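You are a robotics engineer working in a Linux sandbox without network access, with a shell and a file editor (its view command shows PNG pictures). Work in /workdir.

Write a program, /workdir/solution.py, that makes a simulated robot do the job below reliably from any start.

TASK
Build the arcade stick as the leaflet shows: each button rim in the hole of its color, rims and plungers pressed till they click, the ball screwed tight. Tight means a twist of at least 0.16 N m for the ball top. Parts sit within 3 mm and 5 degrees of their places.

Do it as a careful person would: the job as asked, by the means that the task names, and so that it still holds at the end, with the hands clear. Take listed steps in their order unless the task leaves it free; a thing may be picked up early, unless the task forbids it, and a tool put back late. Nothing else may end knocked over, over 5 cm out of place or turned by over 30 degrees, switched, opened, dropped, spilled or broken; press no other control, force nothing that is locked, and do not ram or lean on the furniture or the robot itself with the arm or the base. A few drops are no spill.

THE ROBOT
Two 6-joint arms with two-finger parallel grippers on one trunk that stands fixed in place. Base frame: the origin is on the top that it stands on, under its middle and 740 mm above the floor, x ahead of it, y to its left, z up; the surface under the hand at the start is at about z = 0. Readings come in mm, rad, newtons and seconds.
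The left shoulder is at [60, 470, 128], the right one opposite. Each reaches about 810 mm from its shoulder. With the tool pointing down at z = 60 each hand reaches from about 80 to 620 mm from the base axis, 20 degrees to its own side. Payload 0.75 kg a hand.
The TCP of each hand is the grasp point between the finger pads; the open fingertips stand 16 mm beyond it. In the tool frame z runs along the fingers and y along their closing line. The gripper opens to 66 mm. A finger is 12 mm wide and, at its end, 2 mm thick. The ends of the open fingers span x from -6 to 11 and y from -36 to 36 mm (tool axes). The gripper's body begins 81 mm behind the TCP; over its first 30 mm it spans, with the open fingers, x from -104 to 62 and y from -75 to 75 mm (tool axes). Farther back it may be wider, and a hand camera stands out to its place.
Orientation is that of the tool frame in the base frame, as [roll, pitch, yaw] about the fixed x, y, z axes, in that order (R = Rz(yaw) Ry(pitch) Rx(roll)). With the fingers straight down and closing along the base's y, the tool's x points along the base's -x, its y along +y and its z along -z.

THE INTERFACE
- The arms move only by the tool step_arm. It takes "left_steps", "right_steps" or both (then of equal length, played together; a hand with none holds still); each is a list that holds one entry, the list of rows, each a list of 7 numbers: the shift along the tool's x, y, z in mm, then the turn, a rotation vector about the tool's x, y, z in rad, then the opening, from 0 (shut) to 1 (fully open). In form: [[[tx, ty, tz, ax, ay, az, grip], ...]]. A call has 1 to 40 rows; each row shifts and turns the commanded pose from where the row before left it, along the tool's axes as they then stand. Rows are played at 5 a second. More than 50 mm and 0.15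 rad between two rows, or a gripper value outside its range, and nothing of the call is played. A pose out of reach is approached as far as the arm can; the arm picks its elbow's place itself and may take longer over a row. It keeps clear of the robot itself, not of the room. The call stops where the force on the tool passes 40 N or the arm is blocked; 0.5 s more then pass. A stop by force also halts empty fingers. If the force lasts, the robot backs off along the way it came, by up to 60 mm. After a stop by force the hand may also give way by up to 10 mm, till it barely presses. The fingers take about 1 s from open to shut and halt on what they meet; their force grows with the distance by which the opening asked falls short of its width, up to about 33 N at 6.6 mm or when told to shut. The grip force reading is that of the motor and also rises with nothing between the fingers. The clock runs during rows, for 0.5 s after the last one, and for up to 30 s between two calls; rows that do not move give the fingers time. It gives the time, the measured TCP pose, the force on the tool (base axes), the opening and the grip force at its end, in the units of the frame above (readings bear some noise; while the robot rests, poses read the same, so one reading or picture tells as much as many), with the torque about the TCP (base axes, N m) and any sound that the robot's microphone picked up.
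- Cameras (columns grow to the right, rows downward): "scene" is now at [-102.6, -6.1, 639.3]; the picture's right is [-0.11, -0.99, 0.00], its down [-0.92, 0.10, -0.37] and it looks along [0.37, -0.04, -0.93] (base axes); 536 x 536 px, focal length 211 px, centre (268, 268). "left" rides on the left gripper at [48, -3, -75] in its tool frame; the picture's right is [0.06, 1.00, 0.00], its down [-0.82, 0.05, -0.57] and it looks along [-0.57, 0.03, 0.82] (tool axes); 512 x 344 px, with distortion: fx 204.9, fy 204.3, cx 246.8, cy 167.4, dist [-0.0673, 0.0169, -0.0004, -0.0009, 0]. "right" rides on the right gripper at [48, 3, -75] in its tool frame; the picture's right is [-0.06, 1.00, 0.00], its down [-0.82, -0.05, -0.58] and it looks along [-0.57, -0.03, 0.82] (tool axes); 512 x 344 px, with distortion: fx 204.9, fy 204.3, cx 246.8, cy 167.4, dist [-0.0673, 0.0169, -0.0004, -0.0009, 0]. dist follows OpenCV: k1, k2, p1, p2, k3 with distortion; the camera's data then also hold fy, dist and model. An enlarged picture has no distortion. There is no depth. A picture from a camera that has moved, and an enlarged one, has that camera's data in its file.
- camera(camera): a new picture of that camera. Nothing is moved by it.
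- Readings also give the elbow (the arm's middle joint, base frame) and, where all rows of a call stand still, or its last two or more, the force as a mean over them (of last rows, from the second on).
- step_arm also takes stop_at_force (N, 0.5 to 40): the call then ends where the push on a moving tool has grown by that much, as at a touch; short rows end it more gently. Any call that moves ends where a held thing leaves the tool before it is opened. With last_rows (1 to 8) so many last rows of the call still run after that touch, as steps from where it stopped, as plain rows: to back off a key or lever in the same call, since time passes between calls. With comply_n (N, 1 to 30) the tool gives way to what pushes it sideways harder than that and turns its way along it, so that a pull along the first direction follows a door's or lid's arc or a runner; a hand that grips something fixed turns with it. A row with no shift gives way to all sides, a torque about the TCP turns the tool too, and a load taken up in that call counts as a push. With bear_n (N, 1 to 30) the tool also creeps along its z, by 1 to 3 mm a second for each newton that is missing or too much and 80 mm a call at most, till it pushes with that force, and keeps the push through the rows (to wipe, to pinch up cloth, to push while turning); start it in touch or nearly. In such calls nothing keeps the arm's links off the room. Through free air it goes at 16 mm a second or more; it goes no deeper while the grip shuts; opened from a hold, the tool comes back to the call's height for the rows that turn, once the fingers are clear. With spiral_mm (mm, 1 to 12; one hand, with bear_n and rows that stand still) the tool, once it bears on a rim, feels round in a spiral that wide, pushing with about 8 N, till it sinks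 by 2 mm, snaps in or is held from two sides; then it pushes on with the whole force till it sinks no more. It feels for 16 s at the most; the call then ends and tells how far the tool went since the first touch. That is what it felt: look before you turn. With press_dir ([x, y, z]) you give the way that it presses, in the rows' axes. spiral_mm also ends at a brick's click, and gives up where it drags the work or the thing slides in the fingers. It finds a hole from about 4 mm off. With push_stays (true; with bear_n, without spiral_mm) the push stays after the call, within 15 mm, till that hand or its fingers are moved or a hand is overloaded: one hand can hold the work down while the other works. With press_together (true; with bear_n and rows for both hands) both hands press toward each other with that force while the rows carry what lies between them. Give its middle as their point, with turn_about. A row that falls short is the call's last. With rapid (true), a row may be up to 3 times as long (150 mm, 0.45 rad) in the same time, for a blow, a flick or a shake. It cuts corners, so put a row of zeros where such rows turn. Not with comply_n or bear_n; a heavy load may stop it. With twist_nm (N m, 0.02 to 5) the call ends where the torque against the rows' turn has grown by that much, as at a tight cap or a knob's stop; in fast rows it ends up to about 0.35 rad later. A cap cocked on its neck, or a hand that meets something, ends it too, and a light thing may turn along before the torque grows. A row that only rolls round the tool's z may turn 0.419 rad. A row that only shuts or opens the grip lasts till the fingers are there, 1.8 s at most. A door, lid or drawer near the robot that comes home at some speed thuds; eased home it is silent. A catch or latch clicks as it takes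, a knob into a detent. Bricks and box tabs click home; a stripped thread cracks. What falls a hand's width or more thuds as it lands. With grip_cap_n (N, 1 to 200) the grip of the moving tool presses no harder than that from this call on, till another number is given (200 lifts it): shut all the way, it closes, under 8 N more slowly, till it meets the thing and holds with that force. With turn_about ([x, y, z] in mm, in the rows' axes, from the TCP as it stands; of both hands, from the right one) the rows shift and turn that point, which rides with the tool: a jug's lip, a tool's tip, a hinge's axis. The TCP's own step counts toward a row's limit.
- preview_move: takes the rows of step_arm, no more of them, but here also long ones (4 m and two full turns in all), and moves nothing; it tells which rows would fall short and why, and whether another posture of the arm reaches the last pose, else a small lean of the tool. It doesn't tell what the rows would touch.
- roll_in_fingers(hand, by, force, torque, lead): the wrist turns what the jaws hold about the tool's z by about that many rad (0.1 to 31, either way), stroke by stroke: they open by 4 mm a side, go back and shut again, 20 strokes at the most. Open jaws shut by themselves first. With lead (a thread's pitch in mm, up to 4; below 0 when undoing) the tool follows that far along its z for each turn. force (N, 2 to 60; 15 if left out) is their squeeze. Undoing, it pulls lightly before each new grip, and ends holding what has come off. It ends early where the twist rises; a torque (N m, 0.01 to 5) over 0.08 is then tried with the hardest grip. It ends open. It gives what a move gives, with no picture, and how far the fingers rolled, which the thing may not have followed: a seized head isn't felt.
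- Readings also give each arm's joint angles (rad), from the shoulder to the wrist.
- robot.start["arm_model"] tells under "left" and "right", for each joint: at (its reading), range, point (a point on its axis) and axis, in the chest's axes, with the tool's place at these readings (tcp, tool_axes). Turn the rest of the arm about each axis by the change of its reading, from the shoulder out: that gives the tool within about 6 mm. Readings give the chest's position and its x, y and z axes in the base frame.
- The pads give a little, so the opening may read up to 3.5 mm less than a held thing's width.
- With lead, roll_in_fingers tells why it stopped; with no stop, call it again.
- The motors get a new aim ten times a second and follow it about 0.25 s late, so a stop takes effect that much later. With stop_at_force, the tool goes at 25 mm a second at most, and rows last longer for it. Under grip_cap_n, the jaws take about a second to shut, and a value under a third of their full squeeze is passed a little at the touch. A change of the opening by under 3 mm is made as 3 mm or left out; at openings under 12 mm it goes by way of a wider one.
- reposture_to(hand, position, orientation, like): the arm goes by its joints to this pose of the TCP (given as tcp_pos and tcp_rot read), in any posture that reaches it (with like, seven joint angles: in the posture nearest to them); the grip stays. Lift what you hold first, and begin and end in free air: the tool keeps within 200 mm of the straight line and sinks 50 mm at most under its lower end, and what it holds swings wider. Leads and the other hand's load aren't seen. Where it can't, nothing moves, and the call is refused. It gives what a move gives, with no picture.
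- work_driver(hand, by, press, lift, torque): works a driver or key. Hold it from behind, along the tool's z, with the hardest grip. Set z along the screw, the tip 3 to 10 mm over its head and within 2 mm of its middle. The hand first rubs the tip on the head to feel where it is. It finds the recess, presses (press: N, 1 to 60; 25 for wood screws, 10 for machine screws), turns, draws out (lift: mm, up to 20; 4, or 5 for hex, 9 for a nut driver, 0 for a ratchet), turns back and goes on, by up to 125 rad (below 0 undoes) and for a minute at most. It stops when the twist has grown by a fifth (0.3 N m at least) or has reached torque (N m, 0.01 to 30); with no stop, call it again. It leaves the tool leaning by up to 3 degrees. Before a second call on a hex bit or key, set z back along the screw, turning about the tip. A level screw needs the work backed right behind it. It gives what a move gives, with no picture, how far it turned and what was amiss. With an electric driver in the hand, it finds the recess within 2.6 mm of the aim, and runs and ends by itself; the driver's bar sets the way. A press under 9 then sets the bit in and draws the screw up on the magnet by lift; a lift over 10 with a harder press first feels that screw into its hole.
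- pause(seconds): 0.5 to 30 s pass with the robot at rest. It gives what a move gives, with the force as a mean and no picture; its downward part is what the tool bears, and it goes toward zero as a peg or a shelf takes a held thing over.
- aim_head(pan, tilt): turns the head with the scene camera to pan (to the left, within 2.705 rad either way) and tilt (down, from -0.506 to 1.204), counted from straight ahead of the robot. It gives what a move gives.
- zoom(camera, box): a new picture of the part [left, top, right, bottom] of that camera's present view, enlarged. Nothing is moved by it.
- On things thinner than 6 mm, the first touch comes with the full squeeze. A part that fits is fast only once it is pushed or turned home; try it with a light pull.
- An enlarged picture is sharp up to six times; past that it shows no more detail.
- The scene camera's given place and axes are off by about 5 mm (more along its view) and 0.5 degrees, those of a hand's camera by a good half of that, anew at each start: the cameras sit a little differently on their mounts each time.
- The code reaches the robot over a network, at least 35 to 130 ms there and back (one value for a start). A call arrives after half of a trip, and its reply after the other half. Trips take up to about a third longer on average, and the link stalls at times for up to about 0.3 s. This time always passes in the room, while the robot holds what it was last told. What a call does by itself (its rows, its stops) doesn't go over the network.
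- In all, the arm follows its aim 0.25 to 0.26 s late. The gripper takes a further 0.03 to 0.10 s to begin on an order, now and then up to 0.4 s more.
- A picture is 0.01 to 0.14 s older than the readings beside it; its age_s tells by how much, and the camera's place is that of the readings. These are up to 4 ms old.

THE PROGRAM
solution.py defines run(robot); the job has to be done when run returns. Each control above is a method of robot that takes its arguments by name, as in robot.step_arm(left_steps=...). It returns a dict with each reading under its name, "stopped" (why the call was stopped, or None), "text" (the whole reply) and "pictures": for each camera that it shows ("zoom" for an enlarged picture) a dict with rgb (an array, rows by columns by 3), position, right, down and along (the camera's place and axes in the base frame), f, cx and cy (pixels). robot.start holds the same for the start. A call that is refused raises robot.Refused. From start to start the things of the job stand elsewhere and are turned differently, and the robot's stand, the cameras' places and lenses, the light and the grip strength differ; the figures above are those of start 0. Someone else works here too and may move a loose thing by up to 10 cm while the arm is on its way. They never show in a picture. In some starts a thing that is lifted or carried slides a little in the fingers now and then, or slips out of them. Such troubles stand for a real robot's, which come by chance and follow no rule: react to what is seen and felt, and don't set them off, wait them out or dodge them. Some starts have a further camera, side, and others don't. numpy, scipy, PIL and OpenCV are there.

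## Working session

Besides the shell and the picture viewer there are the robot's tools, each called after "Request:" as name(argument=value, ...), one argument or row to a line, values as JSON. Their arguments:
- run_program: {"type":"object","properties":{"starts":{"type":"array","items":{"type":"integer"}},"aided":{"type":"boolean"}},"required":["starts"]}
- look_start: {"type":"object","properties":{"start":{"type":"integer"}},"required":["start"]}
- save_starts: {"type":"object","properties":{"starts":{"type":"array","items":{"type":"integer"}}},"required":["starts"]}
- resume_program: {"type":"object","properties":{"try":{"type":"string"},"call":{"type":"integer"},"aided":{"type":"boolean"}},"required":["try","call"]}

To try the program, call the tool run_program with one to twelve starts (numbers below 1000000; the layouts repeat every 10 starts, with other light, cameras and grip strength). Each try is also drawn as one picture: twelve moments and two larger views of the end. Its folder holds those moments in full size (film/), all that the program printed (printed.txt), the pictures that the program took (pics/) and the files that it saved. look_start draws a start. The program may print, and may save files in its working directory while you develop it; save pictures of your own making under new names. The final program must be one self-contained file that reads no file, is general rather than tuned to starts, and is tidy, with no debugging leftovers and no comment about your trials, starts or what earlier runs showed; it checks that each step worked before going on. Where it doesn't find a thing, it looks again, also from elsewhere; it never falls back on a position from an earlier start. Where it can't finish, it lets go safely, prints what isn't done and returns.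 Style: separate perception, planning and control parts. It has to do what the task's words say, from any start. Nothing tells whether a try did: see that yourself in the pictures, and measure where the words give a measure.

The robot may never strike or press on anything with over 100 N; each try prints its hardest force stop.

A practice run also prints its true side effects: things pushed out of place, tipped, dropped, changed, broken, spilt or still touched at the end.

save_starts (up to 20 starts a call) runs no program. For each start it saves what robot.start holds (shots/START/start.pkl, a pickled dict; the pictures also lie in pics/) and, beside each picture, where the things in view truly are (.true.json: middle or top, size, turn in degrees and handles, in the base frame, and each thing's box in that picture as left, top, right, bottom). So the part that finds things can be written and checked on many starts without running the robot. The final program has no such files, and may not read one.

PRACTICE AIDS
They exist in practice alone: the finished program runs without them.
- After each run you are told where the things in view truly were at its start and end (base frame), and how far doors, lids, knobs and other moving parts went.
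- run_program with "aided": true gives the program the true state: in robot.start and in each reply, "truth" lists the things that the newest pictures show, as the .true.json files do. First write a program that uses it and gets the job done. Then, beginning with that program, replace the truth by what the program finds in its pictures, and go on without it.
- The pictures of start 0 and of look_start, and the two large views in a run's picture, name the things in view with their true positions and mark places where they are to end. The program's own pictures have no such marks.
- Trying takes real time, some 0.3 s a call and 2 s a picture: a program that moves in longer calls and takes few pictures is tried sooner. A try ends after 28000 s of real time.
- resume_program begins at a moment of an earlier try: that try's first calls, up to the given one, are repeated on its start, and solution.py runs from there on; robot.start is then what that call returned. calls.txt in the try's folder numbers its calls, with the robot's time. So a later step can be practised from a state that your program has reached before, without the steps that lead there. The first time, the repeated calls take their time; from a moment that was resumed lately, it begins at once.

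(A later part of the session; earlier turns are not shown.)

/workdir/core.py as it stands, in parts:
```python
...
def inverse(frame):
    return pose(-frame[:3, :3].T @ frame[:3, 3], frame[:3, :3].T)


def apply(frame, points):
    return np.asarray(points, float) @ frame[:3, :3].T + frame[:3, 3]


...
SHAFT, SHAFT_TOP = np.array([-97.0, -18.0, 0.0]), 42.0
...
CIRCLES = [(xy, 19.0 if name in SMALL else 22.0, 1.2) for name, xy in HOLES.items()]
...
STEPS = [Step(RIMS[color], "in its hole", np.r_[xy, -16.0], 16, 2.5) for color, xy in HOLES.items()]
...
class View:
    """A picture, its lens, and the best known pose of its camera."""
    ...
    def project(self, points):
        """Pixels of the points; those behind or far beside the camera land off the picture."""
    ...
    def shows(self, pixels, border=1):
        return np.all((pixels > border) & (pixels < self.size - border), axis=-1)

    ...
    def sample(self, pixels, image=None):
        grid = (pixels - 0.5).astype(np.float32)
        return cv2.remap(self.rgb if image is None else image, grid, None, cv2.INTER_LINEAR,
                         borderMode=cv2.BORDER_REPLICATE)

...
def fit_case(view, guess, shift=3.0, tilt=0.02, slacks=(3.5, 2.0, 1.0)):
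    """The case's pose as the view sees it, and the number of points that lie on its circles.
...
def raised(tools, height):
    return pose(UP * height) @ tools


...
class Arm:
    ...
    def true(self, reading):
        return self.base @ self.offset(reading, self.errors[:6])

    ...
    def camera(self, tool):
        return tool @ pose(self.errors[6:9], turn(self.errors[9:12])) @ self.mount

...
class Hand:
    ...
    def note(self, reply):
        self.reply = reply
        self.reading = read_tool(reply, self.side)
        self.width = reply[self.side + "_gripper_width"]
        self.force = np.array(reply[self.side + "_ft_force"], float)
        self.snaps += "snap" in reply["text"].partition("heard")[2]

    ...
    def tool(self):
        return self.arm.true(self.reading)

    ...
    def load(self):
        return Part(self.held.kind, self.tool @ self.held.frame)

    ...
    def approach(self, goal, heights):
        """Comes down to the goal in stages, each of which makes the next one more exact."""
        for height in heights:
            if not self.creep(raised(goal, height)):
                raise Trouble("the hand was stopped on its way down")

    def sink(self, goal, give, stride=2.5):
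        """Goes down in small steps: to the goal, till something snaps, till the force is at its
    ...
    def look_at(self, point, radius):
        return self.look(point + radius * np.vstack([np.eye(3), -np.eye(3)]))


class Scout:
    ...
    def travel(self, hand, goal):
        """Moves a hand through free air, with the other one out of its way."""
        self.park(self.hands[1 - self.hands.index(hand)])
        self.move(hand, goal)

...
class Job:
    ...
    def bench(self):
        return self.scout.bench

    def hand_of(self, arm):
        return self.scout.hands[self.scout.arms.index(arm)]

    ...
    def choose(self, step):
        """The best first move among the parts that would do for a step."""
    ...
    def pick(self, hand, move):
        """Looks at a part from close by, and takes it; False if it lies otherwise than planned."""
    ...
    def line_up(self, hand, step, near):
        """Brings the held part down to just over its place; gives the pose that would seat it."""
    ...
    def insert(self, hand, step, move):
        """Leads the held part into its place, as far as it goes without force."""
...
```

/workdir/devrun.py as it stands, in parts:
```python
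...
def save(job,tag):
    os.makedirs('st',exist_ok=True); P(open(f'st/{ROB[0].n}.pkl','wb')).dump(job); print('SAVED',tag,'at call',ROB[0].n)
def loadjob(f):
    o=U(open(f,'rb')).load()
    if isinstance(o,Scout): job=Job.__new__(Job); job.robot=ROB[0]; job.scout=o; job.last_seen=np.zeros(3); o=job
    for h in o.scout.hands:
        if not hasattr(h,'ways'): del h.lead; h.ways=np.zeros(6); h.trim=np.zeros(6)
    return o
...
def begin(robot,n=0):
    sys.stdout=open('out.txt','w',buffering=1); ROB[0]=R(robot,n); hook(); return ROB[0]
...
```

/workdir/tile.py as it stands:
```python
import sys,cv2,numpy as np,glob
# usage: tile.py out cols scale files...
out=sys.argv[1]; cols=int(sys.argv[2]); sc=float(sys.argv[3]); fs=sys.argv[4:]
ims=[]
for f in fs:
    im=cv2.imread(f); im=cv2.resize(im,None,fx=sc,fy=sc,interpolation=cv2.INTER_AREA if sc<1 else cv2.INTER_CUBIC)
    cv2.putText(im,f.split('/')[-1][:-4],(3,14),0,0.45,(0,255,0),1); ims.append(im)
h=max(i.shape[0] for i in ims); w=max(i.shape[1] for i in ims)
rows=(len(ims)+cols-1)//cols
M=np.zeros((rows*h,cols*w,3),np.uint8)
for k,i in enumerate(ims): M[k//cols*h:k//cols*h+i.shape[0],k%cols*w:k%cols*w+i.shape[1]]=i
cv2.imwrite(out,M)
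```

```bash
cd /workdir && cat runs/019_start0/out.txt | cut -c1-150 | head -58; grep -v "creep\|rise" runs/019_start0/out.txt | cut -c1-170 | sed -n '22,120p'
```

```text
== [122] t=0/1 teal rim in its hole from [392.6 266.4  12.1] [0. 0. 1.] arm 0 final cost 8.1 pick z [-0.53, -0.3, -0.79] place z [-0.0, -0.61, -0.79]
 [123] t=191/5 move right [ 345.1 -469.8  200. ] off [-0.7  0.4  1.   0.   0.   0.1]
 [124] t=194/7 move left [401.6 271.7  82.4] off [ 0.3  0.7 -0.9  0.3 -0.3  0.1]
   [125] creep z=70.4 [-0.6  0.3 -0.1  0.2 -0.  -0.1] trim [ 0.1  0.  -0.1] F [ 2.6 -0.6  3.7]
  [126] identify teal -> teal rim 0.96 [392.3 267.2  12.7] [0. 0. 1.]
   [127] creep z=57.0 [ 0.5  0.1  0.5  0.   0.  -0.1] trim [ 0.  -0.   0.1] F [ 2.5 -1.8  5.4]
   [128] creep z=45.0 [ 0.7  0.2  0.3  0.1 -0.   0. ] trim [ 0.  -0.   0.2] F [ 2.5 -1.5  4.8]
   [129] creep z=37.0 [ 0.4 -0.1 -0.6  0.2 -0.1  0.1] trim [ 0.1 -0.1  0.2] F [ 2.1 -1.2  3.5]
   [130] creep z=31.0 [-0.1  0.1 -0.5  0.1  0.3  0. ] trim [ 0.1 -0.2  0.3] F [ 1.3 -0.5  3.8]
   [132] gap 0 -> 27.6 [401.7 272.3  30.1]
   [133] rise 52.0 [402.3 271.9  82.7]
 [134] t=208/20 move left [ 265.9 -163.3  124.3] off [-1.4 -0.  -3.5  0.5 -0.2 -0.1]
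   [135] creep z=110.3 [ 0.   0.3 -2.3  0.4  0.  -0. ] trim [ 0.  -0.2  0.2] F [ 2.  -3.6  5.2]
  [136] see_held fit teal rim 0.98 moved [ 0.2 -0.   0.3  0.8 -0.  -0. ] mid [ 266.1 -173.8   90.9]
   held [-9.2 -0.2 29.6] [ 35.5   0.  -45. ] w 27.6
  [137] case 59 moved [ 0.1 -0.4 -0.8 -1.2 -0.  -0. ]
   [138] creep z=98.2 [-1.2 -0.2  2.2  0.2 -0.   0. ] trim [ 0.1 -0.1  0.3] F [  8.4 -26.1   0. ]
   [139] creep z=90.2 [-0.3  1.2 -1.2 -0.2  0.  -0.1] trim [ 0.1  0.1 -0.2] F [ 1.3 -3.4  4.9]
  [140] see_held fit teal rim 0.97 moved [ 0.3 -0.6 -0.3 -1.3  0.  -0. ] mid [ 265.9 -173.1   72. ]
   held [-8.9 -0.5 30.2] [ 34.4   0.  -45.8] w 27.6
  [141] case 59 moved [ 0.2  0.2 -0.2 -0.6  0.1 -0. ]
   [142] creep z=86.1 [-0.3 -0.7 -0.4 -0.3 -0.2 -0. ] trim [ 0.1  0.1 -0.5] F [-8.  23.  -1.7]
   [143] creep z=83.6 [-0.4 -0.8  0.6 -0.1  0.1  0.1] trim [ 0.1  0.1 -0.3] F [-1.3  2.9  3. ]
   [144] creep z=81.7 [-0.4  0.3 -1.1  0.2  0.1  0.3] trim [ 0.2  0.1 -0.4] F [ 1.4 -4.8  3.4]
   [145] creep z=78.1 [ 0.4  0.2 -0.   0.1 -0.1  0.2] trim [ 0.2  0.1 -0.4] F [ 1.  -3.6  5. ]
   [146] creep z=75.6 [ 0.3  0.2  0.5 -0.1 -0.  -0.4] trim [ 0.1  0.1 -0.4] F [-1.8  3.2  3.4]
   [147] creep z=73.7 [-0.1  0.1 -0.9  0.2  0.1 -0.2] trim [ 0.1 -0.  -0.2] F [ 1.1 -0.5  5.6]
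   [148] creep z=70.2 [-0.2  0.  -2.5  0.  -0.   0.2] trim [ 0.1 -0.1 -0.4] F [ 3.4 -7.1  3.7]
   [148] sink rest -0.9
   [150] gap 37.0 -> 37.5 [ 265.8 -162.7   67.1]
   [151] rise 52.0 [ 265.3 -162.1  120.5]
 [152] t=227/39 move left [340.4 472.  200. ] off [-1.6  0.3 -1.   0.2  0.2  0.2]
 [153] t=230/41 move right [ 270.1 -174.1  112. ] off [-0.3  0.3  0.7  0.1  0.2 -0.1]
   [154] creep z=100.0 [-0.5  0.7 -0.1 -0.2  0.  -0. ] trim [-0.1 -0.1  0.1] F [1.  1.4 5.6]
  [155] case 123 moved [-0.2 -0.1 -0.9 -0.3 -0.4 -0. ]
   [156] creep z=90.0 [ 1.3 -0.7 -0.3  0.   0.1  0.1] trim [ 0.1 -0.1  0.1] F [-0.4  1.7  5.8]
   [157] creep z=84.0 [ 1.1 -0.3 -0.3 -0.   0.1  0.1] trim [ 0.2 -0.2  0.2] F [1.4 0.6 5. ]
   [158] creep z=80.0 [ 0.9  0.3 -0.2  0.   0.1  0.1] trim [ 0.3 -0.3  0.3] F [2.1 0.5 4.9]
   [159] creep z=75.8 [-0.9  1.1  1.3 -0.1 -0.2 -0.3] trim [ 0.1 -0.3  0.4] F [ 1.9  1.  10.5]
   [160] creep z=73.1 [-0.6  1.4  3.8  0.4 -0.3 -0.1] trim [-0.1  0.1  0.5] F [ 1.9  4.4 17.8]
   [161] creepT z=72.9 [-0.4  1.3  4.   0.6 -0.2 -0. ] trim [-0.1  0.4  0.8] F [-3.2 -1.8 17.3]
  [162] step_arm:  heard: snap
   [162] creepT z=72.9 [-0.8  1.   3.1  0.6 -0.1 -0. ] trim [-0.1  0.8  1. ] F [-2.8 -0.7 23.9]
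   [162] sink rest 8.0
   [164] rise 40 [ 271.  -173.8  117. ]
SAVED teal rim in its hole at call 164
== [164] t=240/51 pink rim in its hole from [407.5 -47.7  12.2] [0. 0. 1.] arm 1 final cost 1.0 pick z [0.25, 0.07, -0.97] place z [0.25, 0.07, -0.97]
 [165] t=248/57 move right [400.8 -49.5  84.9] off [ 1.5 -0.3 -0.8 -0.2  0.  -0.1]
   [166] creep z=72.9 [ 0.7  0.2 -0.3 -0.1  0.2 -0. ] trim [ 0.1 -0.1  0.2] F [1.9 2.2 4.6]
  [167] identify pink -> pink rim 0.97 [407.9 -47.9  11.9] [0. 0. 1.]
   [168] creep z=58.6 [-0.1  0.6 -0.4 -0.1  0.2  0.1] trim [ 0.1 -0.3  0.4] F [2.2 2.3 4.6]
   [169] creep z=46.6 [-0.7 -0.2  1.1 -0.1  0.2  0.1] trim [ 0.1 -0.2  0.5] F [2.1 2.6 4.6]
   [170] creep z=38.6 [-0.4 -0.8  0.8  0.  -0.4 -0.3] trim [-0.  -0.   0.2] F [2.1 2.7 4.7]
   [171] creep z=32.6 [ 0.3 -0.6 -0.7 -0.   0.2 -0.3] trim [ 0.1 -0.1  0.2] F [ -9.7 -11.    0.3]
   [173] gap 0 -> 26.9 [401.3 -50.8  32.5]
   [174] rise 52.0 [402.6 -50.9  89. ]
 [175] t=260/68 move right [ 257.6 -132.   126.7] off [0.4 0.  1.8 0.1 0.1 0. ]
   [176] creep z=112.7 [ 0.2 -0.1  1.5 -0.1  0.  -0. ] trim [0.  0.  0.1] F [1.4 0.7 6.3]
 [165] t=248/57 move right [400.8 -49.5  84.9] off [ 1.5 -0.3 -0.8 -0.2  0.  -0.1]
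  [167] identify pink -> pink rim 0.97 [407.9 -47.9  11.9] [0. 0. 1.]
   [173] gap 0 -> 26.9 [401.3 -50.8  32.5]
 [175] t=260/68 move right [ 257.6 -132.   126.7] off [0.4 0.  1.8 0.1 0.1 0. ]
  [177] see_held fit pink rim 0.98 moved [-1.  -0.  -0.6 -0.1  0.4 -0. ] mid [ 263.9 -130.2   93. ]
   held [-2.4 -0.2 33.8] [ 14.8   0.  -55.4] w 26.9
  [178] case 92 moved [-0.3  0.4 -0.2 -0.3  0.4  0.2]
  [181] see_held fit pink rim 0.97 moved [ 0.5 -0.2  0.3  0.1 -0.6  0. ] mid [ 264.9 -130.2   70.3]
   held [-1.9  0.1 33.6] [ 14.2   0.  -55.5] w 26.9
  [182] case 87 moved [ 0.1 -0.3 -0.3 -0.3  0.4 -0. ]
   [190] sink rest 0.0
   [192] gap 37.0 -> 37.0 [ 258.2 -131.3   71.8]
 [194] t=277/86 move right [ 260.3 -129.9  112. ] off [ 1.8 -0.4  0.5 -0.   0.  -0.2]
  [196] case 121 moved [-0.2  0.1 -0.6 -0.4  0.4  0. ]
  [205] step_arm:  heard: snap
   [205] sink rest 8.5
SAVED pink rim in its hole at call 207
== [207] t=289/98 green rim in its hole from [307.  259.6  11.5] [0. 0. 1.] arm 0 final cost 4.5 pick z [-0.38, 0.0, -0.92] place z [-0.0, -0.38, -0.92]
 [208] t=296/102 move right [ 345.1 -469.8  200. ] off [-0.3  1.   0.8  0.   0.2 -0.3]
 [209] t=298/103 move left [315.3 259.6  83.7] off [-0.9 -0.9 -1.5  0.2 -0.1 -0.1]
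  [211] identify green -> green rim 0.91 [307.  261.1  11.9] [0. 0. 1.]
   [217] gap 0 -> 32.7 [315.8 260.3  30.9]
 [219] t=313/117 move left [ 210.6 -135.5  126.2] off [-1.9  1.2 -1.1  0.1  0.  -0.3]
  [221] see_held fit green rim 0.97 moved [ 0.3 -0.5  0.9 -1.1 -0.  -0. ] mid [ 210.6 -144.1   92. ]
   held [-2.7 -0.3 31.3] [ 20.7  -0.  -53.4] w 32.7
  [222] case 126 moved [ 0.4  0.   0.2  0.  -0.2 -0.1]
  [225] see_held fit green rim 0.96 moved [ 0.1  0.3 -0.   0.5  0.   0. ] mid [ 209.9 -142.6   69.9]
   held [-3.  -0.5 31.2] [ 21.2  -0.  -53.2] w 32.7
  [226] case 158 moved [ 0.2 -0.1  0.1  0.  -0.1  0. ]
   [236] sink rest 0.0
   [238] gap 43.0 -> 42.6 [ 211.8 -135.2   68.9]
 [240] t=335/140 move left [340.4 472.  200. ] off [-1.3 -0.8 -1.3  0.2  0.2  0.2]
 [241] t=338/142 move right [ 215.1 -143.8  112. ] off [ 0.8  0.6  0.8  0.1  0.1 -0.1]
  [243] case 200 moved [-0.5 -0.  -0.   0.   0.   0. ]
  [250] step_arm:  heard: snap
   [250] sink rest 8.3
SAVED green rim in its hole at call 252
== [252] t=348/154 black plunger in the teal rim from [ 471.8 -404.5    5.3] [ 0.5 -0.9 -0. ] arm 1 final cost 12.4 pick z [-0.31, 0.55, -0.78] place z [0.0, 0.79, -0.61]
 [253] t=357/160 move right [ 477.7 -414.8   68.9] off [ 0.6 -1.3 -1.4 -0.1 -0.3 -0.2]
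  [255] identify black -> black plunger 0.85 [ 471.  -405.3    9.1] [ 0.5 -0.9  0. ]
   [261] gap 0 -> 16.6 [ 476.3 -414.8   20.2]
 [264] t=376/176 move right [ 265.8 -185.9  124.5] off [-0.6 -0.4 -1.7 -0.3  0.  -0. ]
  [266] see_held fit black plunger 0.96 moved [-1.2 -0.2  0.1 -2.2  0.  -0. ] mid [ 265.1 -175.2   98.3]
   held [-11.   -1.2  21.8] [ 46.7  -0.  -33.1] w 16.6
  [267] case 113 moved [ 0.3  0.2 -0.4  0.1 -0.3 -0.2]
  [270] see_held fit black plunger 0.97 moved [0.1 0.2 0.1 0.4 0.  0. ] mid [ 265.5 -174.    79. ]
   held [-10.7  -1.1  22. ] [ 46.5  -0.  -33.5] w 16.6
  [271] case 126 moved [-0.1  0.3 -0.4  0.1 -0.2 -0. ]
   [278] sink rest 7.1
  [282] see_held fit black plunger 0.99 moved [-0.1 -0.5  0.2 -1.   0.  -0. ] mid [ 265.5 -173.5  100.3]
   held [-10.8  -1.1  21.5] [ 47.1  -0.  -32.7] w 16.6
  [283] case 111 moved [-0.1 -0.2 -0.1  0.  -0.3  0. ]
  [286] see_held fit black plunger 0.97 moved [ 0.2  0.3 -0.3  0.2  0.   0. ] mid [ 265.5 -173.5   77.6]
   held [-10.9  -0.9  21.9] [ 47.   -0.  -32.8] w 16.6
  [287] case 126 moved [ 0.3 -0.  -0.1  0.1 -0.3  0. ]
   [294] sink rest -0.3
   [296] gap 25.6 -> 25.5 [ 266.6 -185.8   71.6]
 [298] t=406/209 move right [ 269.6 -175.   119. ] off [ 0.1  0.4  1.3  0.  -0.1 -0.4]
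  [300] case 102 moved [-0.4 -0.4 -1.1 -0.2 -0.6  0.1]
  [307] step_arm:  heard: snap
   [307] sink rest 7.8
SAVED black plunger in the teal rim at call 309
== [309] t=416/220 white plunger in the green rim from [ 252.2 -324.4   16.2] [0. 0. 1.] arm 1 final cost 0.0 pick z [0.0, 0.0, -1.0] place z [0.0, 0.0, -1.0]
 [310] t=419/222 move right [ 256.2 -324.4   85.2] off [-0.1 -0.5 -0.4 -0.2  0.1  0.2]
  [312] identify white -> white plunger 0.95 [ 252.1 -324.6   11.7] [0. 0. 1.]
   [318] gap 0 -> 22.3 [ 255.4 -325.    28.7]
 [320] t=431/233 move right [ 214.  -142.1  130. ] off [-0.3 -1.1  1.  -0.3  0.1 -0. ]
  [322] see_held fit white plunger 0.99 moved [-0.2  0.4 -0.4 -0.1  0.2 -0. ] mid [ 211.1 -143.5   98.6]
   held [ 3.1  0.4 28.3] [ -0.1  -0.  -57.3] w 22.1
  [323] case 162 moved [ 0.1  0.4 -0.2  0.   0.2  0. ]
  [326] see_held fit white plunger 0.99 moved [-0.1 -0.5  0.1 -0.2  0.3  0. ] mid [ 211.2 -143.4   79.3]
   held [ 3.4  0.  28.2] [ -0.4  -0.  -57.3] w 22.1
  [327] case 150 moved [-0.1 -0.3 -0.2 -0.   0.1 -0. ]
   [334] sink rest 0.2
   [336] gap 31.9 -> 32.2 [ 213.7 -143.    78.8]
 [338] t=445/249 move right [ 214.1 -142.   119. ] off [-0.2 -0.2  0.2  0.2  0.1 -0.3]
  [340] case 178 moved [ 0.1  0.2  0.1  0.   0.1 -0. ]
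  [347] step_arm:  heard: snap
   [347] sink rest 8.0
SAVED white plunger in the green rim at call 349
== [349] t=455/259 dust cover on the shaft from [ 365.3 -266.1   14.5] [0. 0. 1.] arm 1 final cost 1.2 pick z [-0.0, -0.13, -0.99] place z [-0.03, 0.13, -0.99]
 [350] t=459/261 move right [ 365.3 -260.5   79.8] off [-1.   0.6 -0.7  0.2  0.  -0.1]
  [352] identify black -> dust cover 0.99 [ 366.  -266.3   13.8] [0. 0. 1.]
   [358] gap 0 -> 35.6 [ 366.4 -260.2   27.2]
 [360] t=474/279 move right [180.   26.8 150.8] off [ 0.4  1.1  0.2  0.2 -0.  -0.2]
  [362] see_held fit dust cover 1.0 moved [-0.5 -0.5 -0.2 -1.5 -0.4 -0. ] mid [177.9  32.4 122. ]
   held [ 3.7 -0.6 15.7] [  9.2   0.  -56.6] w 35.6
  [363] case 92 moved [ 0.5 -1.6 -2.6 -1.2  0.4 -0. ]
  [366] see_held fit dust cover 1.0 moved [-0.3  0.2 -0.1  0.5  0.1 -0. ] mid [180.   30.4  99.7]
   held [ 3.9 -0.9 15.9] [  8.6   0.  -56.6] w 35.6
  [367] case 103 moved [-0.2  0.2 -2.  -1.2  0.2  0. ]
   [387] sink rest 2.1
   [389] gap 45.8 -> 45.5 [182.3  26.3  68.6]
SAVED dust cover on the shaft at call 390
== [390] t=500/320 sleeve on the shaft from [ 299.8 -455.3   14.3] [0. 0. 1.] arm 1 final cost 1.8 pick z [-0.13, 0.0, -0.99] place z [-0.03, 0.13, -0.99]
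 [391] t=505/324 move right [ 305.3 -455.3   81.3] off [ 0.4 -0.3 -2.   0.1  0.2  0. ]
  [393] identify red -> sleeve 0.92 [ 299.3 -456.    14.6] [0. 0. 1.]
   [399] gap 0 -> 13.1 [ 306.2 -455.9   29. ]
 [401] t=520/338 move right [180.3  25.4 165. ] off [ 1.   0.3 -0.2 -0.1 -0.2 -0. ]
```

```bash
cd /workdir && sed -n '/\[271\] case/,/\[296\] gap/p;/\[367\] case/,$p' runs/019_start0/out.txt | cut -c1-130; ls runs/019_start0/st runs/019_start0/film; python3 tile.py a.png 3 0.9 runs/019_start0/v/v0270*.jpg runs/019_start0/v/v0366*.jpg $(ls runs/019_start0/v/*see_held.jpg | tail -1) $(ls -v runs/019_start0/pics/*zoom*.png | tail -8 | sed -n '1p;3p;8p')
```

```text
  [271] case 126 moved [-0.1  0.3 -0.4  0.1 -0.2 -0. ]
   [272] creep z=85.2 [-0.6  0.3 -0.4  0.2  0.1  0. ] trim [-0.  -0.3  0.1] F [-0.3 -1.1  4.3]
   [273] creep z=82.7 [ 0.1 -0.4 -0.  -0.3 -0.2 -0.3] trim [-0.1 -0.1 -0. ] F [ 2.9 -0.9  4.1]
   [274] creep z=80.2 [ 0.1 -0.   0.3 -0.1 -0.2 -0.2] trim [-0.2  0.1 -0.1] F [-2.5  0.5  3.5]
   [275] creep z=78.0 [0.4 0.  1.  0.6 0.  0.2] trim [ 0.  -0.  -0.1] F [-2.3 -2.5  8.4]
   [276] creep z=76.4 [0.5 0.  2.4 0.6 0.1 0. ] trim [ 0.2  0.  -0. ] F [  0.7 -12.9  13.7]
   [277] creepT z=76.3 [ 0.5  0.1  2.5  0.6  0.2 -0.4] trim [0.3 0.5 0.1] F [ -4.1 -14.5  15.1]
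   [278] creepT z=76.3 [ 0.5  0.2  2.5  0.6 -0.1  0. ] trim [0.3 0.9 0.2] F [ -3.4 -18.1  19.7]
   [278] sink rest 7.1
   [280] rise 44.37864488008272 [ 268.4 -185.2  120.8]
   [281] creep z=110.5 [ 0.8  1.4  0.4  0.1 -0.2 -0.3] trim [-0.2 -0.   0. ] F [-4.1 -4.4  0.7]
  [282] see_held fit black plunger 0.99 moved [-0.1 -0.5  0.2 -1.   0.  -0. ] mid [ 265.5 -173.5  100.3]
   held [-10.8  -1.1  21.5] [ 47.1  -0.  -32.7] w 16.6
  [283] case 111 moved [-0.1 -0.2 -0.1  0.  -0.3  0. ]
   [284] creep z=97.2 [ 0.5 -1.7 -0.8 -0.2 -0.   0.1] trim [ 0.1 -0.1  0. ] F [0.8 1.1 5.6]
   [285] creep z=89.2 [-0.   0.2 -1.1 -0.2  0.1  0.1] trim [ 0.  -0.2  0.1] F [ 1.9 -1.8  4.9]
  [286] see_held fit black plunger 0.97 moved [ 0.2  0.3 -0.3  0.2  0.   0. ] mid [ 265.5 -173.5   77.6]
   held [-10.9  -0.9  21.9] [ 47.   -0.  -32.8] w 16.6
  [287] case 126 moved [ 0.3 -0.  -0.1  0.1 -0.3  0. ]
   [288] creep z=85.5 [ 0.3  0.1 -0.6 -0.2  0.1 -0.2] trim [-0.1 -0.2  0.1] F [2.1 0.2 5.7]
   [289] creep z=83.0 [-0.2  0.   0.4 -0.1 -0.1 -0.1] trim [-0.1 -0.1  0.1] F [1.2 2.3 4.5]
   [290] creep z=80.9 [-0.3 -0.2 -0.4  0.1  0.2  0.1] trim [-0.  -0.2  0.1] F [0.2 2.3 5.4]
   [291] creep z=78.0 [-0.4 -0.3  0.7  0.   0.2  0.1] trim [ 0.  -0.2  0.1] F [ 0.8 -1.1  5.6]
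   [292] creep z=76.2 [ 0.   0.3 -0.6  0.  -0.2  0.3] trim [ 0.  -0.3  0.1] F [ 2.6 -1.4  4.7]
   [293] creep z=73.1 [ 0.5 -0.2  0.6 -0.1 -0.2 -0.2] trim [-0.  -0.1  0.1] F [ 3.  -2.1  5.2]
   [294] creep z=72.0 [-0.2  0.  -0.3 -0.   0.1 -0.1] trim [-0.1 -0.1  0. ] F [-2.6  0.8  3.6]
   [294] sink rest -0.3
   [296] gap 25.6 -> 25.5 [ 266.6 -185.8   71.6]
  [367] case 103 moved [-0.2  0.2 -2.  -1.2  0.2  0. ]
   [368] creep z=109.3 [-0.2  1.4 -0.5 -0.   0.2 -0.2] trim [ 0.  -0.1  0.1] F [ -4.5 -15.8  -3.9]
   [369] creep z=106.8 [-0.6 -0.5  2.3  0.1  0.1  0.3] trim [0.  0.1 0. ] F [ 5.5 19.   1.1]
   [370] creep z=106.6 [-1.1 -0.7 -1.6  0.2  0.1  0. ] trim [ 0.   0.2 -0.4] F [0.8 2.  5.7]
   [371] creep z=102.5 [ 0.3  1.2 -1.1 -0.1 -0.1  0. ] trim [-0.   0.  -0.1] F [ -4.3 -14.3  -1.8]
   [372] creep z=98.9 [ 0.1 -0.5  1.7  0.2 -0.2 -0.1] trim [-0.   0.2 -0.3] F [ 5.  18.1  0.2]
   [373] creep z=98.1 [ 0.4  1.1 -1.6 -0.   0.1  0. ] trim [ 0.   0.  -0.1] F [ -6.7 -16.9  -1.4]
   [374] creep z=94.1 [0.2 0.2 1.2 0.1 0.1 0. ] trim [ 0.   0.1 -0.1] F [ 5.3 18.2 -0.2]
   [375] creep z=92.8 [-0.2 -0.2 -2.4 -0.4  0.2  0. ] trim [ 0.1 -0.1 -0. ] F [-0.3 -2.9  2.2]
   [376] creep z=87.9 [ 0.2 -0.6  0.6 -0.2  0.1  0. ] trim [ 0.1 -0.2  0.1] F [ 5.6 17.4  0.9]
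   [377] creep z=86.0 [-0.8 -0.4 -0.3 -0.1 -0.1  0. ] trim [ 0.  -0.1  0. ] F [2.9 8.4 3.8]
   [378] creep z=83.2 [-0.4 -0.6  0.  -0.1 -0.1 -0.1] trim [ 0.  -0.1 -0.1] F [-0.5  1.   3.7]
   [379] creep z=80.7 [ 0.3  0.3 -1.2 -0.1 -0.1 -0.2] trim [ 0.  -0.2 -0. ] F [0.4 3.4 3.9]
   [380] creep z=77.0 [0.3 0.3 0.8 0.2 0.  0.1] trim [ 0.  -0.1  0. ] F [-0.6  2.5  5.2]
   [381] creep z=75.3 [ 0.3  0.1  0.4  0.2  0.  -0. ] trim [ 0.1 -0.1 -0.1] F [0.1 2.  4.5]
   [382] creep z=73.2 [-0.6 -0.7 -2.1 -0.2 -0.1 -0.1] trim [-0.  -0.1 -0.3] F [-2.5 -9.6 -0.4]
   [383] creep z=68.6 [0.6 0.2 0.6 0.2 0.4 0. ] trim [ 0.1 -0.1 -0.2] F [-0.5  2.3  5.6]
   [384] creep z=66.8 [ 0.6  0.2  1.7 -0.1 -0.1 -0. ] trim [ 0.1 -0.1 -0. ] F [0.9 0.6 8.2]
   [385] creep z=66.3 [ 0.5  0.2  2.1 -0.  -0.2 -0.1] trim [ 0.1 -0.1  0.2] F [ 1.6  1.4 12.8]
   [386] creepT z=66.3 [ 0.5  0.2  2.1 -0.  -0.2 -0.1] trim [0.1 0.1 0.4] F [ 2.2  1.1 14.8]
   [387] creepT z=66.3 [ 0.6  0.2  2.1  0.2 -0.  -0. ] trim [0.1 0.2 0.6] F [ 2.5  4.6 17. ]
   [387] sink rest 2.1
   [389] gap 45.8 -> 45.5 [182.3  26.3  68.6]
   [390] rise 52.0 [184.1  27.  123.5]
SAVED dust cover on the shaft at call 390
== [390] t=500/320 sleeve on the shaft from [ 299.8 -455.3   14.3] [0. 0. 1.] arm 1 final cost 1.8 pick z [-0.13, 0.0, -0.99] plac
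 [391] t=505/324 move right [ 305.3 -455.3   81.3] off [ 0.4 -0.3 -2.   0.1  0.2  0. ]
   [392] creep z=69.3 [ 0.3 -0.1 -1.   0.2  0.2  0. ] trim [ 0.1 -0.2  0.1] F [0.8 0.5 5.9]
  [393] identify red -> sleeve 0.92 [ 299.3 -456.    14.6] [0. 0. 1.]
   [394] creep z=55.6 [ 0.3  0.5  0.  -0.1 -0.2  0.1] trim [-0.  -0.1  0. ] F [ 1.6 -1.2  5.5]
   [395] creep z=43.6 [-0.8  0.  -0.   0.2  0.1 -0.2] trim [ 0.1 -0.1 -0.1] F [2.  1.6 6.8]
   [396] creep z=35.6 [-0.1 -0.3  0.5 -0.2 -0.1  0.2] trim [ 0.   0.  -0.1] F [ 2.  -0.9  6.3]
   [397] creep z=29.6 [ 1.2 -0.  -0.6 -0.2  0.   0.1] trim [-0.  -0.2  0.1] F [1.9 0.6 5.8]
   [399] gap 0 -> 13.1 [ 306.2 -455.9   29. ]
   [400] rise 52.0 [ 306.3 -457.2   79.5]
 [401] t=520/338 move right [180.3  25.4 165. ] off [ 1.   0.3 -0.2 -0.1 -0.2 -0. ]
   [402] creep z=151.0 [ 0.7 -0.7 -2.4 -0.2 -0.1 -0.1] trim [ 0.  -0.  -0.2] F [2.1 6.9 6.6]
  [403] see_held fit sleeve 1.0 moved [-0.5 -1.1 -0.1  0.1  0.   0. ] mid [178.7  30.1 134.1]
   held [ 2.1 -0.8 29. ] [  7.4  -0.  -56.8] w 13.1
  [404] case 83 moved [ 0.2  0.2 -2.7 -1.2 -0.1 -0. ]
   [405] creep z=133.7 [-0.2 -0.7  0.3  0.2  0.2 -0.1] trim [ 0.1  0.1 -0.4] F [ 0.  -1.2  2.9]
   [406] creep z=125.7 [ 0.8  0.2  0.4  0.1 -0.1  0.1] trim [ 0.1  0.1 -0.4] F [1.4 3.6 5.8]
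  [407] see_held fit sleeve 0.99 moved [-0.   0.2  0.   0.   0.  -0. ] mid [179.8  32.4 111.5]
   held [ 2.3 -0.7 29. ] [  7.4  -0.  -56.8] w 13.1
  [408] case 83 moved [ 0.1 -0.2 -2.2 -1.2  0.1 -0. ]
   [409] creep z=122.4 [ 0.2 -0.2 -1.  -0.1 -0.3  0.1] trim [ 0.1  0.1 -0.5] F [1.4 4.  5.2]
   [410] creep z=119.9 [ 0.3 -0.4 -0.3 -0.2  0.1 -0.1] trim [ 0.1  0.  -0.4] F [ 0.1 -2.   2.5]
   [411] creep z=117.1 [ 0.2  0.3  1.3  0.   0.2 -0.1] trim [ 0.1 -0.  -0.2] F [1.7 4.2 5.1]
   [412] creep z=115.9 [-1.   0.2  0.2 -0.  -0.  -0.1] trim [ 0.1 -0.  -0.1] F [1.8 6.8 5.3]
   [413] creep z=113.6 [ 0.  -0.4 -1.5 -0.2 -0.   0. ] trim [ 0.  -0.1 -0.2] F [-0.7 -1.4  4.2]
   [414] creep z=109.7 [ 0.2  0.7  0.3  0.2 -0.1  0.2] trim [ 0.1 -0.1 -0.2] F [0.9 3.3 6. ]
   [415] creep z=107.5 [-0.1 -0.3 -0.2 -0.  -0.  -0. ] trim [ 0.  -0.1 -0.2] F [0.4 5.  4.7]
   [416] creep z=104.8 [-0.1 -0.3  1.   0.1 -0.1  0. ] trim [ 0.   0.1 -0.3] F [0.6 3.2 4.8]
   [417] creep z=103.3 [-0.2  0.2 -0.3 -0.  -0.1 -0. ] trim [-0.   0.  -0.3] F [0.4 0.1 4.1]
   [418] creep z=100.5 [ 0.2  0.1  0.5  0.1 -0.1 -0.1] trim [-0.   0.1 -0.3] F [0.1 3.  4.7]
   [419] creep z=98.5 [ 0.3  0.5  0.2  0.1 -0.1 -0.1] trim [-0.   0.1 -0.2] F [0.8 2.5 5.2]
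   [420] creep z=96.2 [ 0.3  0.2 -0.5  0.1  0.4  0. ] trim [ 0.1 -0.  -0.2] F [0.  2.9 6. ]
   [421] creep z=93.2 [-0.2  0.2 -0.7  0.1  0.1  0.1] trim [ 0.1 -0.1 -0.2] F [1.4 2.  5.9]
   [422] creep z=90.0 [-0.4 -0.1 -0.6 -0.1  0.1  0.1] trim [ 0.1 -0.1 -0.2] F [2.  2.5 4.2]
   [423] creep z=86.9 [-0.3 -0.1 -0.4 -0.2  0.2 -0. ] trim [ 0.1 -0.2 -0.1] F [ 0.7 -0.7  3.4]
   [424] creep z=84.0 [-0.2  0.2  0.5  0.2 -0.   0. ] trim [ 0.1 -0.1 -0.2] F [ 3.5  7.9 13.1]
   [425] creep z=82.1 [-0.2  0.2  2.4  0.3 -0.1  0.1] trim [ 0.1  0.1 -0.3] F [ 2.3  6.5 14.7]
   [426] creepT z=82.0 [-0.3  0.2  2.5  0.3 -0.3  0.1] trim [ 0.   0.3 -0.1] F [-2.9 -8.1  6.5]
   [427] creepT z=82.0 [-0.3  0.2  2.5  0.3 -0.3  0.1] trim [0.  0.4 0.1] F [-0.6 -3.2 13.7]
   [427] sink rest 3.1
   [429] gap 22.9 -> 23.0 [181.4  26.7  84.7]
   [430] rise 52.0 [182.7  26.1 138.1]
SAVED sleeve on the shaft at call 430
runs/019_start0/film:
00_184s.png
01_208s.png
02_219s.png
03_248s.png
04_277s.png
05_313s.png
06_335s.png
07_377s.png
08_419s.png
09_466s.png
10_490s.png
11_542s.png

runs/019_start0/st:
164.pkl
207.pkl
252.pkl
309.pkl
349.pkl
390.pkl
430.pkl
```

View /workdir/a.png

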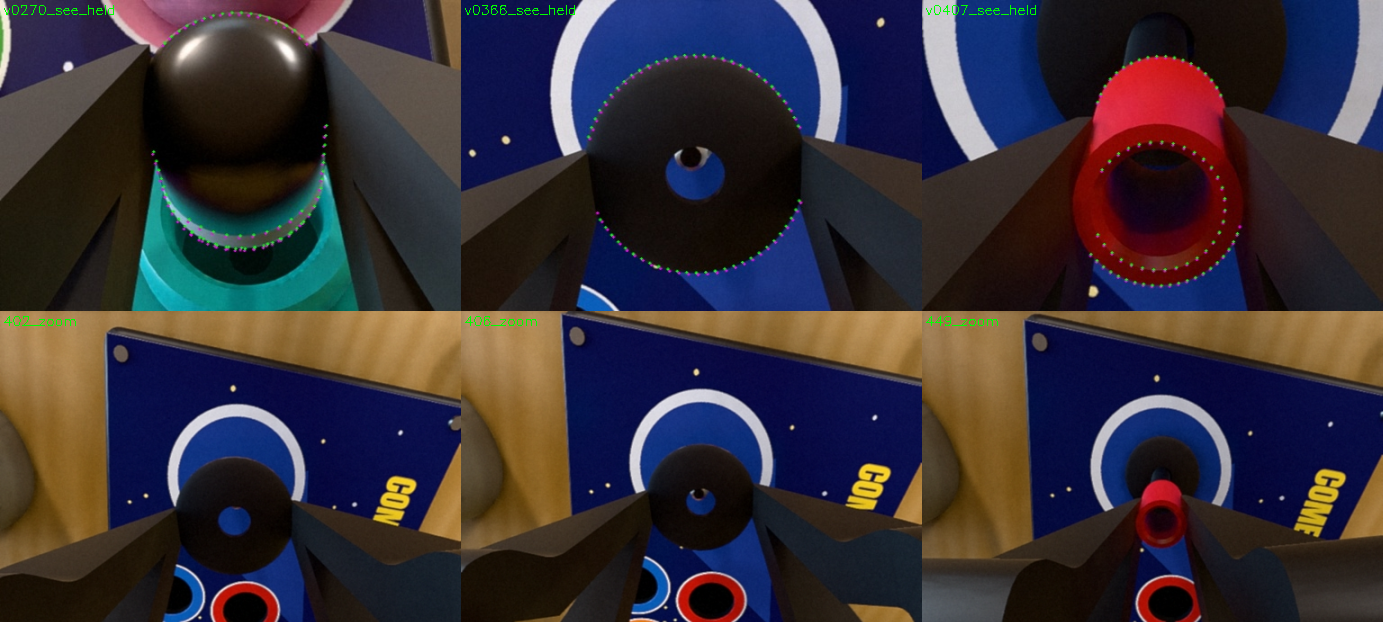

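```bash
cd /workdir && cat > solution.py <<'E'
import sys; sys.path.insert(0,'/workdir')
from devrun import *
STATE='runs/019_start0/st/430.pkl'
def run(robot):
    r=begin(robot,430)
    try:
        job=loadjob('/workdir/'+STATE); step=STEPS[-1]
        move=job.choose(step); hand=job.hand_of(move.arm); job.pick(hand,move)
        job.scout.travel(hand, raised(move.place, step.entry - step.drop + 42))
        hand.approach(move.place, [step.entry - step.drop + 28])
        save(job,'hover')
        seat=job.line_up(hand,step,move.place)
        hand.sink(seat,3); save(job,'on'); print('seat',seat[:3,3]); hand.look_at(hand.load.middle,40)
        for by in (3.1,6.3,31,31):
            hand.note(r.roll_in_fingers(hand=hand.side,by=by,lead=1.0,torque=0.2)); print(hand.tool[:3,3],hand.width,hand.force,hand.reply[hand.side+'_ft_torque'],hand.reply[hand.side+'_joint angles'],hand.reply['time'])
            hand.look_at(hand.load.middle,40)
            if 'twist' in hand.reply['text'] or hand.reply['stopped']: break
        print(hand.reply['text'])
    except Exception: traceback.print_exc(file=sys.stdout)
E
cat > t_ring.py <<'E'
from devrun import *
import json,glob
from PIL import Image
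def pic(f):
    d=json.load(open(f[:-4]+'.json')); d['rgb']=np.array(Image.open(f)); return d
if __name__=='__main__':
  big=core.CIRCLES.pop()
  for st in (0,1,3,6):
    job=loadjob(f'runs/014_start{st}/st/52.pkl'); s=job.scout
    fs=sorted(glob.glob(f'runs/014_start{st}/pics/*zoom.png'),key=lambda f:int(f.split('/')[-1].split('_')[0]))[:16]
    for k,f in enumerate(fs):
        if k%2: continue
        v=View(pic(f)); arm=s.arms[k//8]; v.camera=arm.camera(arm.true(v.camera@inverse(arm.mount)))
        case,n=fit_case(v,s.bench.case)
        if n<250: continue
        a=np.linspace(0,2*np.pi,90,endpoint=False); sp=np.stack([np.cos(a),np.sin(a),0*a],-1); rr=np.arange(28,42,0.05)
        px=v.project(apply(case,SHAFT+sp[:,None]*rr[:,None])); ok=v.shows(px).all(1); pr=v.sample(px,v.rgb.min(2)); out=[]
        for p,s_,o in zip(pr,sp,ok):
            hi=p.max(); i=np.argmax(p)
            if not o or hi<p.min()+50 or p[0]>hi-40 or p[-1]>hi-40: continue
            l=np.where(p[:i]<(hi+p[0])/2)[0][-1]; h=i+np.where(p[i:]<(hi+p[-1])/2)[0][0]; out.append((s_[0],s_[1],rr[l]+.025,rr[h]-.025))
        o=np.array(out)
        if len(o)<60: continue
        X=np.column_stack([np.ones(len(o)),o[:,:2]]); c=np.linalg.lstsq(X,o[:,2:].mean(1),rcond=None)[0]
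        print(st,k,n,len(o),'r,dx,dy',c.round(2).tolist(),'width',np.median(o[:,3]-o[:,2]).round(2))
E
python3 t_ring.py
```

```text
0 0 294 89 r,dx,dy [33.54, 1.0, -0.01] width 5.05
0 2 383 82 r,dx,dy [33.58, 0.83, 0.14] width 5.05
0 12 337 86 r,dx,dy [33.64, 0.77, 0.16] width 6.05
1 2 377 89 r,dx,dy [33.56, 0.94, -0.02] width 5.3
1 4 335 88 r,dx,dy [33.53, 1.17, 0.01] width 5.25
1 6 395 88 r,dx,dy [33.54, 1.14, 0.1] width 5.2
1 10 331 63 r,dx,dy [33.67, 0.93, -0.16] width 5.05
3 0 283 89 r,dx,dy [33.55, 0.98, -0.06] width 5.3
3 2 326 89 r,dx,dy [33.44, 1.28, 0.0] width 5.25
3 6 389 72 r,dx,dy [33.56, 1.07, -0.04] width 5.2
3 8 372 62 r,dx,dy [33.6, 1.0, -0.22] width 5.75
3 12 359 61 r,dx,dy [33.79, 0.85, -0.17] width 6.25
6 0 398 83 r,dx,dy [33.42, 1.33, -0.09] width 5.8
6 2 367 88 r,dx,dy [33.61, 1.08, -0.12] width 5.55
6 4 341 66 r,dx,dy [33.93, 1.05, -0.48] width 6.28
6 6 376 87 r,dx,dy [33.69, 0.88, -0.14] width 6.35
6 8 304 77 r,dx,dy [33.38, 1.15, -0.33] width 5.5
6 10 261 72 r,dx,dy [33.41, 0.93, 0.2] width 5.45
6 12 377 71 r,dx,dy [33.54, 1.07, -0.03] width 5.25
6 14 390 62 r,dx,dy [33.52, 1.11, 0.08] width 5.35
```

Request:
resume_program(
  try="019_start0",
  call=430,
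)

```text
start 0: the program ran to its end; ended at 592 s after 25 calls; force stops 0; side effects: none; picture: runs/020_start0/film.png
truly, at the start (base frame, mm): arcade stick case middle [208.0, -60.0, 47.0], turned -89.0 degrees; dust cover middle [370.0, -267.0, 15.0], turned -86.0 degrees; shaft sleeve middle [303.0, -456.0, 14.0], turned -64.0 degrees; red button rim middle [253.0, 264.0, 12.0], turned -81.0 degrees; yellow button rim middle [11.0, 285.0, 12.0], turned 122.0 degrees; green button rim middle [316.0, 261.0, 12.0], turned -148.0 degrees; blue button rim middle [327.0, 137.0, 12.0], turned -165.0 degrees; orange button rim middle [491.0, 220.0, 12.0], turned 63.0 degrees; purple button rim middle [70.0, 165.0, 12.0], turned -130.0 degrees; pink button rim middle [414.0, -49.0, 12.0], turned 152.0 degrees; teal button rim middle [401.0, 266.0, 12.0], turned 40.0 degrees; white plunger middle [55.0, -240.0, 11.0], turned -169.0 degrees; white plunger middle [402.0, -175.0, 11.0], turned -86.0 degrees; white plunger middle [6.0, -124.0, 11.0], turned -115.0 degrees; white plunger middle [257.0, -325.0, 11.0], turned 109.0 degrees; white plunger middle [433.0, -456.0, 11.0], turned 101.0 degrees
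truly, at the end (base frame, mm): arcade stick case middle [208.0, -60.0, 47.0], turned -89.0 degrees; dust cover middle [186.0, 32.0, 54.0], turned 107.0 degrees; shaft sleeve middle [185.0, 31.0, 70.0], turned -142.0 degrees; red button rim middle [253.0, 264.0, 12.0], turned -79.0 degrees; yellow button rim middle [11.0, 285.0, 12.0], turned 122.0 degrees; green button rim middle [216.0, -143.0, 48.0], turned -58.0 degrees; blue button rim middle [327.0, 137.0, 12.0], turned -165.0 degrees; orange button rim middle [491.0, 220.0, 12.0], turned 63.0 degrees; purple button rim middle [70.0, 165.0, 12.0], turned -130.0 degrees; pink button rim middle [270.0, -130.0, 48.0], turned 155.0 degrees; teal button rim middle [271.0, -174.0, 48.0], turned 100.0 degrees; white plunger middle [55.0, -240.0, 11.0], turned -169.0 degrees; white plunger middle [402.0, -175.0, 11.0], turned -86.0 degrees; white plunger middle [6.0, -124.0, 11.0], turned -115.0 degrees; white plunger middle [216.0, -143.0, 56.0], turned 137.0 degrees; white plunger middle [92.0, -344.0, 11.0], turned 153.0 degrees
```

```bash
cd /workdir && cut -c1-400 runs/020_start0/out.txt
```

```text
== [430] t=0/339 ball on the shaft from [ 362.  -484.8   16.3] [0. 0. 1.] arm 1 final cost 1.6 pick z [0.0, 0.0, -1.0] place z [0.0, 0.0, -1.0]
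 [431] t=547/342 move right [ 362.  -484.8   74.2] off [-0.8 -0.  -1.1 -0.1  0.1  0.1]
   [432] creep z=62.2 [ 0.1 -0.5 -1.6 -0.1  0.3  0. ] trim [-0.  -0.2  0.1] F [ 1.2 -0.3  5.9]
  [433] identify red -> ball 0.97 [ 362.3 -484.5   15.8] [0. 0. 1.]
   [434] creep z=47.7 [-0.3  0.2 -0.7  0.3 -0.1  0.1] trim [ 0.1 -0.2 -0. ] F [1.3 1.  5.3]
   [435] creep z=35.7 [-0.6 -0.9  0.1  0.   0.2  0.2] trim [ 0.2 -0.2 -0. ] F [ 2.  -1.   5.4]
   [436] creep z=27.7 [ 0.1 -0.8 -0.1 -0.  -0.1 -0.3] trim [ 0.3 -0.2 -0. ] F [ 1.5 -0.2  6. ]
   [437] creep z=21.7 [-0.1  0.5  0.1 -0.  -0.3  0.1] trim [ 0.2 -0.1 -0.2] F [ 1.8 -1.3  6.1]
   [439] gap 0 -> 32.0 [ 362.2 -484.2   21.7]
   [440] rise 52.0 [ 362.1 -485.    71.5]
 [441] t=561/355 move right [179.1  30.6 158.1] off [ 0.   0.8 -3.7 -0.2  0.1 -0. ]
   [442] creep z=144.1 [-1.   1.1  1.5  0.1  0.1  0.1] trim [-0.1 -0.1  0.4] F [ 6.7 22.6  4.3]
SAVED hover at call 442
  [443] see_held fit ball 1.0 moved [-0.4  0.   1.7  0.   0.   0. ] mid [177.7  31.8 141.4]
   held [ 0.2  0.4 20.4] [ -0.3  -0.  -57.3] w 32.0
  [444] case 78 moved [ 0.5  2.  -1.1 -1.8  0.3  0. ]
   [445] creep z=126.4 [ 0.5  0.3 -2.4  0.  -0.1  0.1] trim [-0.1 -0.2  0.2] F [ -4.8 -16.6  -2.8]
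   [446] creep z=118.4 [ 0.3 -0.9 -2.8 -0.2 -0.1 -0. ] trim [-0.1 -0.1 -0.2] F [2.4 5.9 8.5]
  [447] see_held fit ball 1.0 moved [-0.1 -0.4  0.1  0.   0.   0. ] mid [180.1  33.1 111.5]
   held [ 0.5  0.4 20.3] [ -0.3  -0.  -57.3] w 32.0
  [448] case 74 moved [-0.3 -0.1  0.1 -2.3  0.2 -0.1]
   [449] creep z=114.6 [ 0.7 -1.3  1.2  0.2  0.  -0.3] trim [ 0.   0.2 -0.6] F [ -5.6 -20.7  -4.7]
   [450] creep z=112.1 [ 0.5 -0.7  3.5  0.3 -0.1 -0. ] trim [ 0.1  0.5 -0.7] F [ -5.  -17.6  -1.3]
   [451] creep z=113.1 [0.8 1.  2.8 0.3 0.  0.1] trim [ 0.1  0.5 -0.5] F [ -3.1 -15.2   1. ]
   [452] creepT z=113.3 [ 0.7  1.1  2.5 -0.   0.   0.1] trim [0.1 0.5 0.1] F [-1.3 -7.7  3.6]
   [452] sink rest 16.2
SAVED on at call 452
seat [180.1  35.2  99.6]
  [454] roll_in_fingers: the grip shut on nothing fingers rolled: 2.618 | strokes: 2 | stopped: the grip shut on nothing
[182.8  35.7 119.5] 0.0 [ -3.4 -10.8  -4.9] [0.28, -0.18, 0.0] [1.304, 0.646, 0.0, 0.948, 0.038, 1.593, 3.06] 591.5
time: 591.5
left_tcp_pos: [353.0, 476.7, 199.8]
left_tcp_rot: [3.063, 0.008, -3.14]
left_ft_force: [0.5, -0.2, 0.2]
left_mean force: [0.0, 0.16, 0.04]
left_ft_torque: [-0.01, 0.0, 0.0]
left_gripper_width: 42.6
left_grip_force: 0.0
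left_joint angles: [0.031, -0.216, 0.0, 1.904, -0.08, 1.449, 0.042]
left_elbow: [54.1, 469.9, 434.2]
right_tcp_pos: [189.3, 32.6, 125.2]
right_tcp_rot: [-3.1, 0.044, 1.386]
right_ft_force: [-3.4, -10.8, -4.9]
right_mean force: [-3.35, -11.95, -4.36]
right_ft_torque: [0.28, -0.18, 0.0]
right_gripper_width: 0.0
right_grip_force: 21.0
right_joint angles: [1.304, 0.646, 0.0, 0.948, 0.038, 1.593, 3.06]
right_elbow: [119.9, -249.9, 332.0]
chest position: [-0.1, -0.0, 127.9]
chest axes: [[1.0, 0.0, 0.0], [0.0, 1.0, 0.0], [0.0, 0.0, 1.0]]
head pan, tilt: [-0.106, 1.192]
fingers rolled: 2.618
strokes: 2
stopped: the grip shut on nothing
```

```bash
cd /workdir && ls -v runs/020_start0/pics/*.png; python3 tile.py a.png 3 0.9 $(ls -v runs/020_start0/pics/*zoom*.png | tail -6)
```

```text
runs/020_start0/pics/476_zoom.png
runs/020_start0/pics/486_zoom.png
runs/020_start0/pics/487_zoom.png
runs/020_start0/pics/490_zoom.png
runs/020_start0/pics/491_zoom.png
runs/020_start0/pics/496_zoom.png
runs/020_start0/pics/499_zoom.png
```

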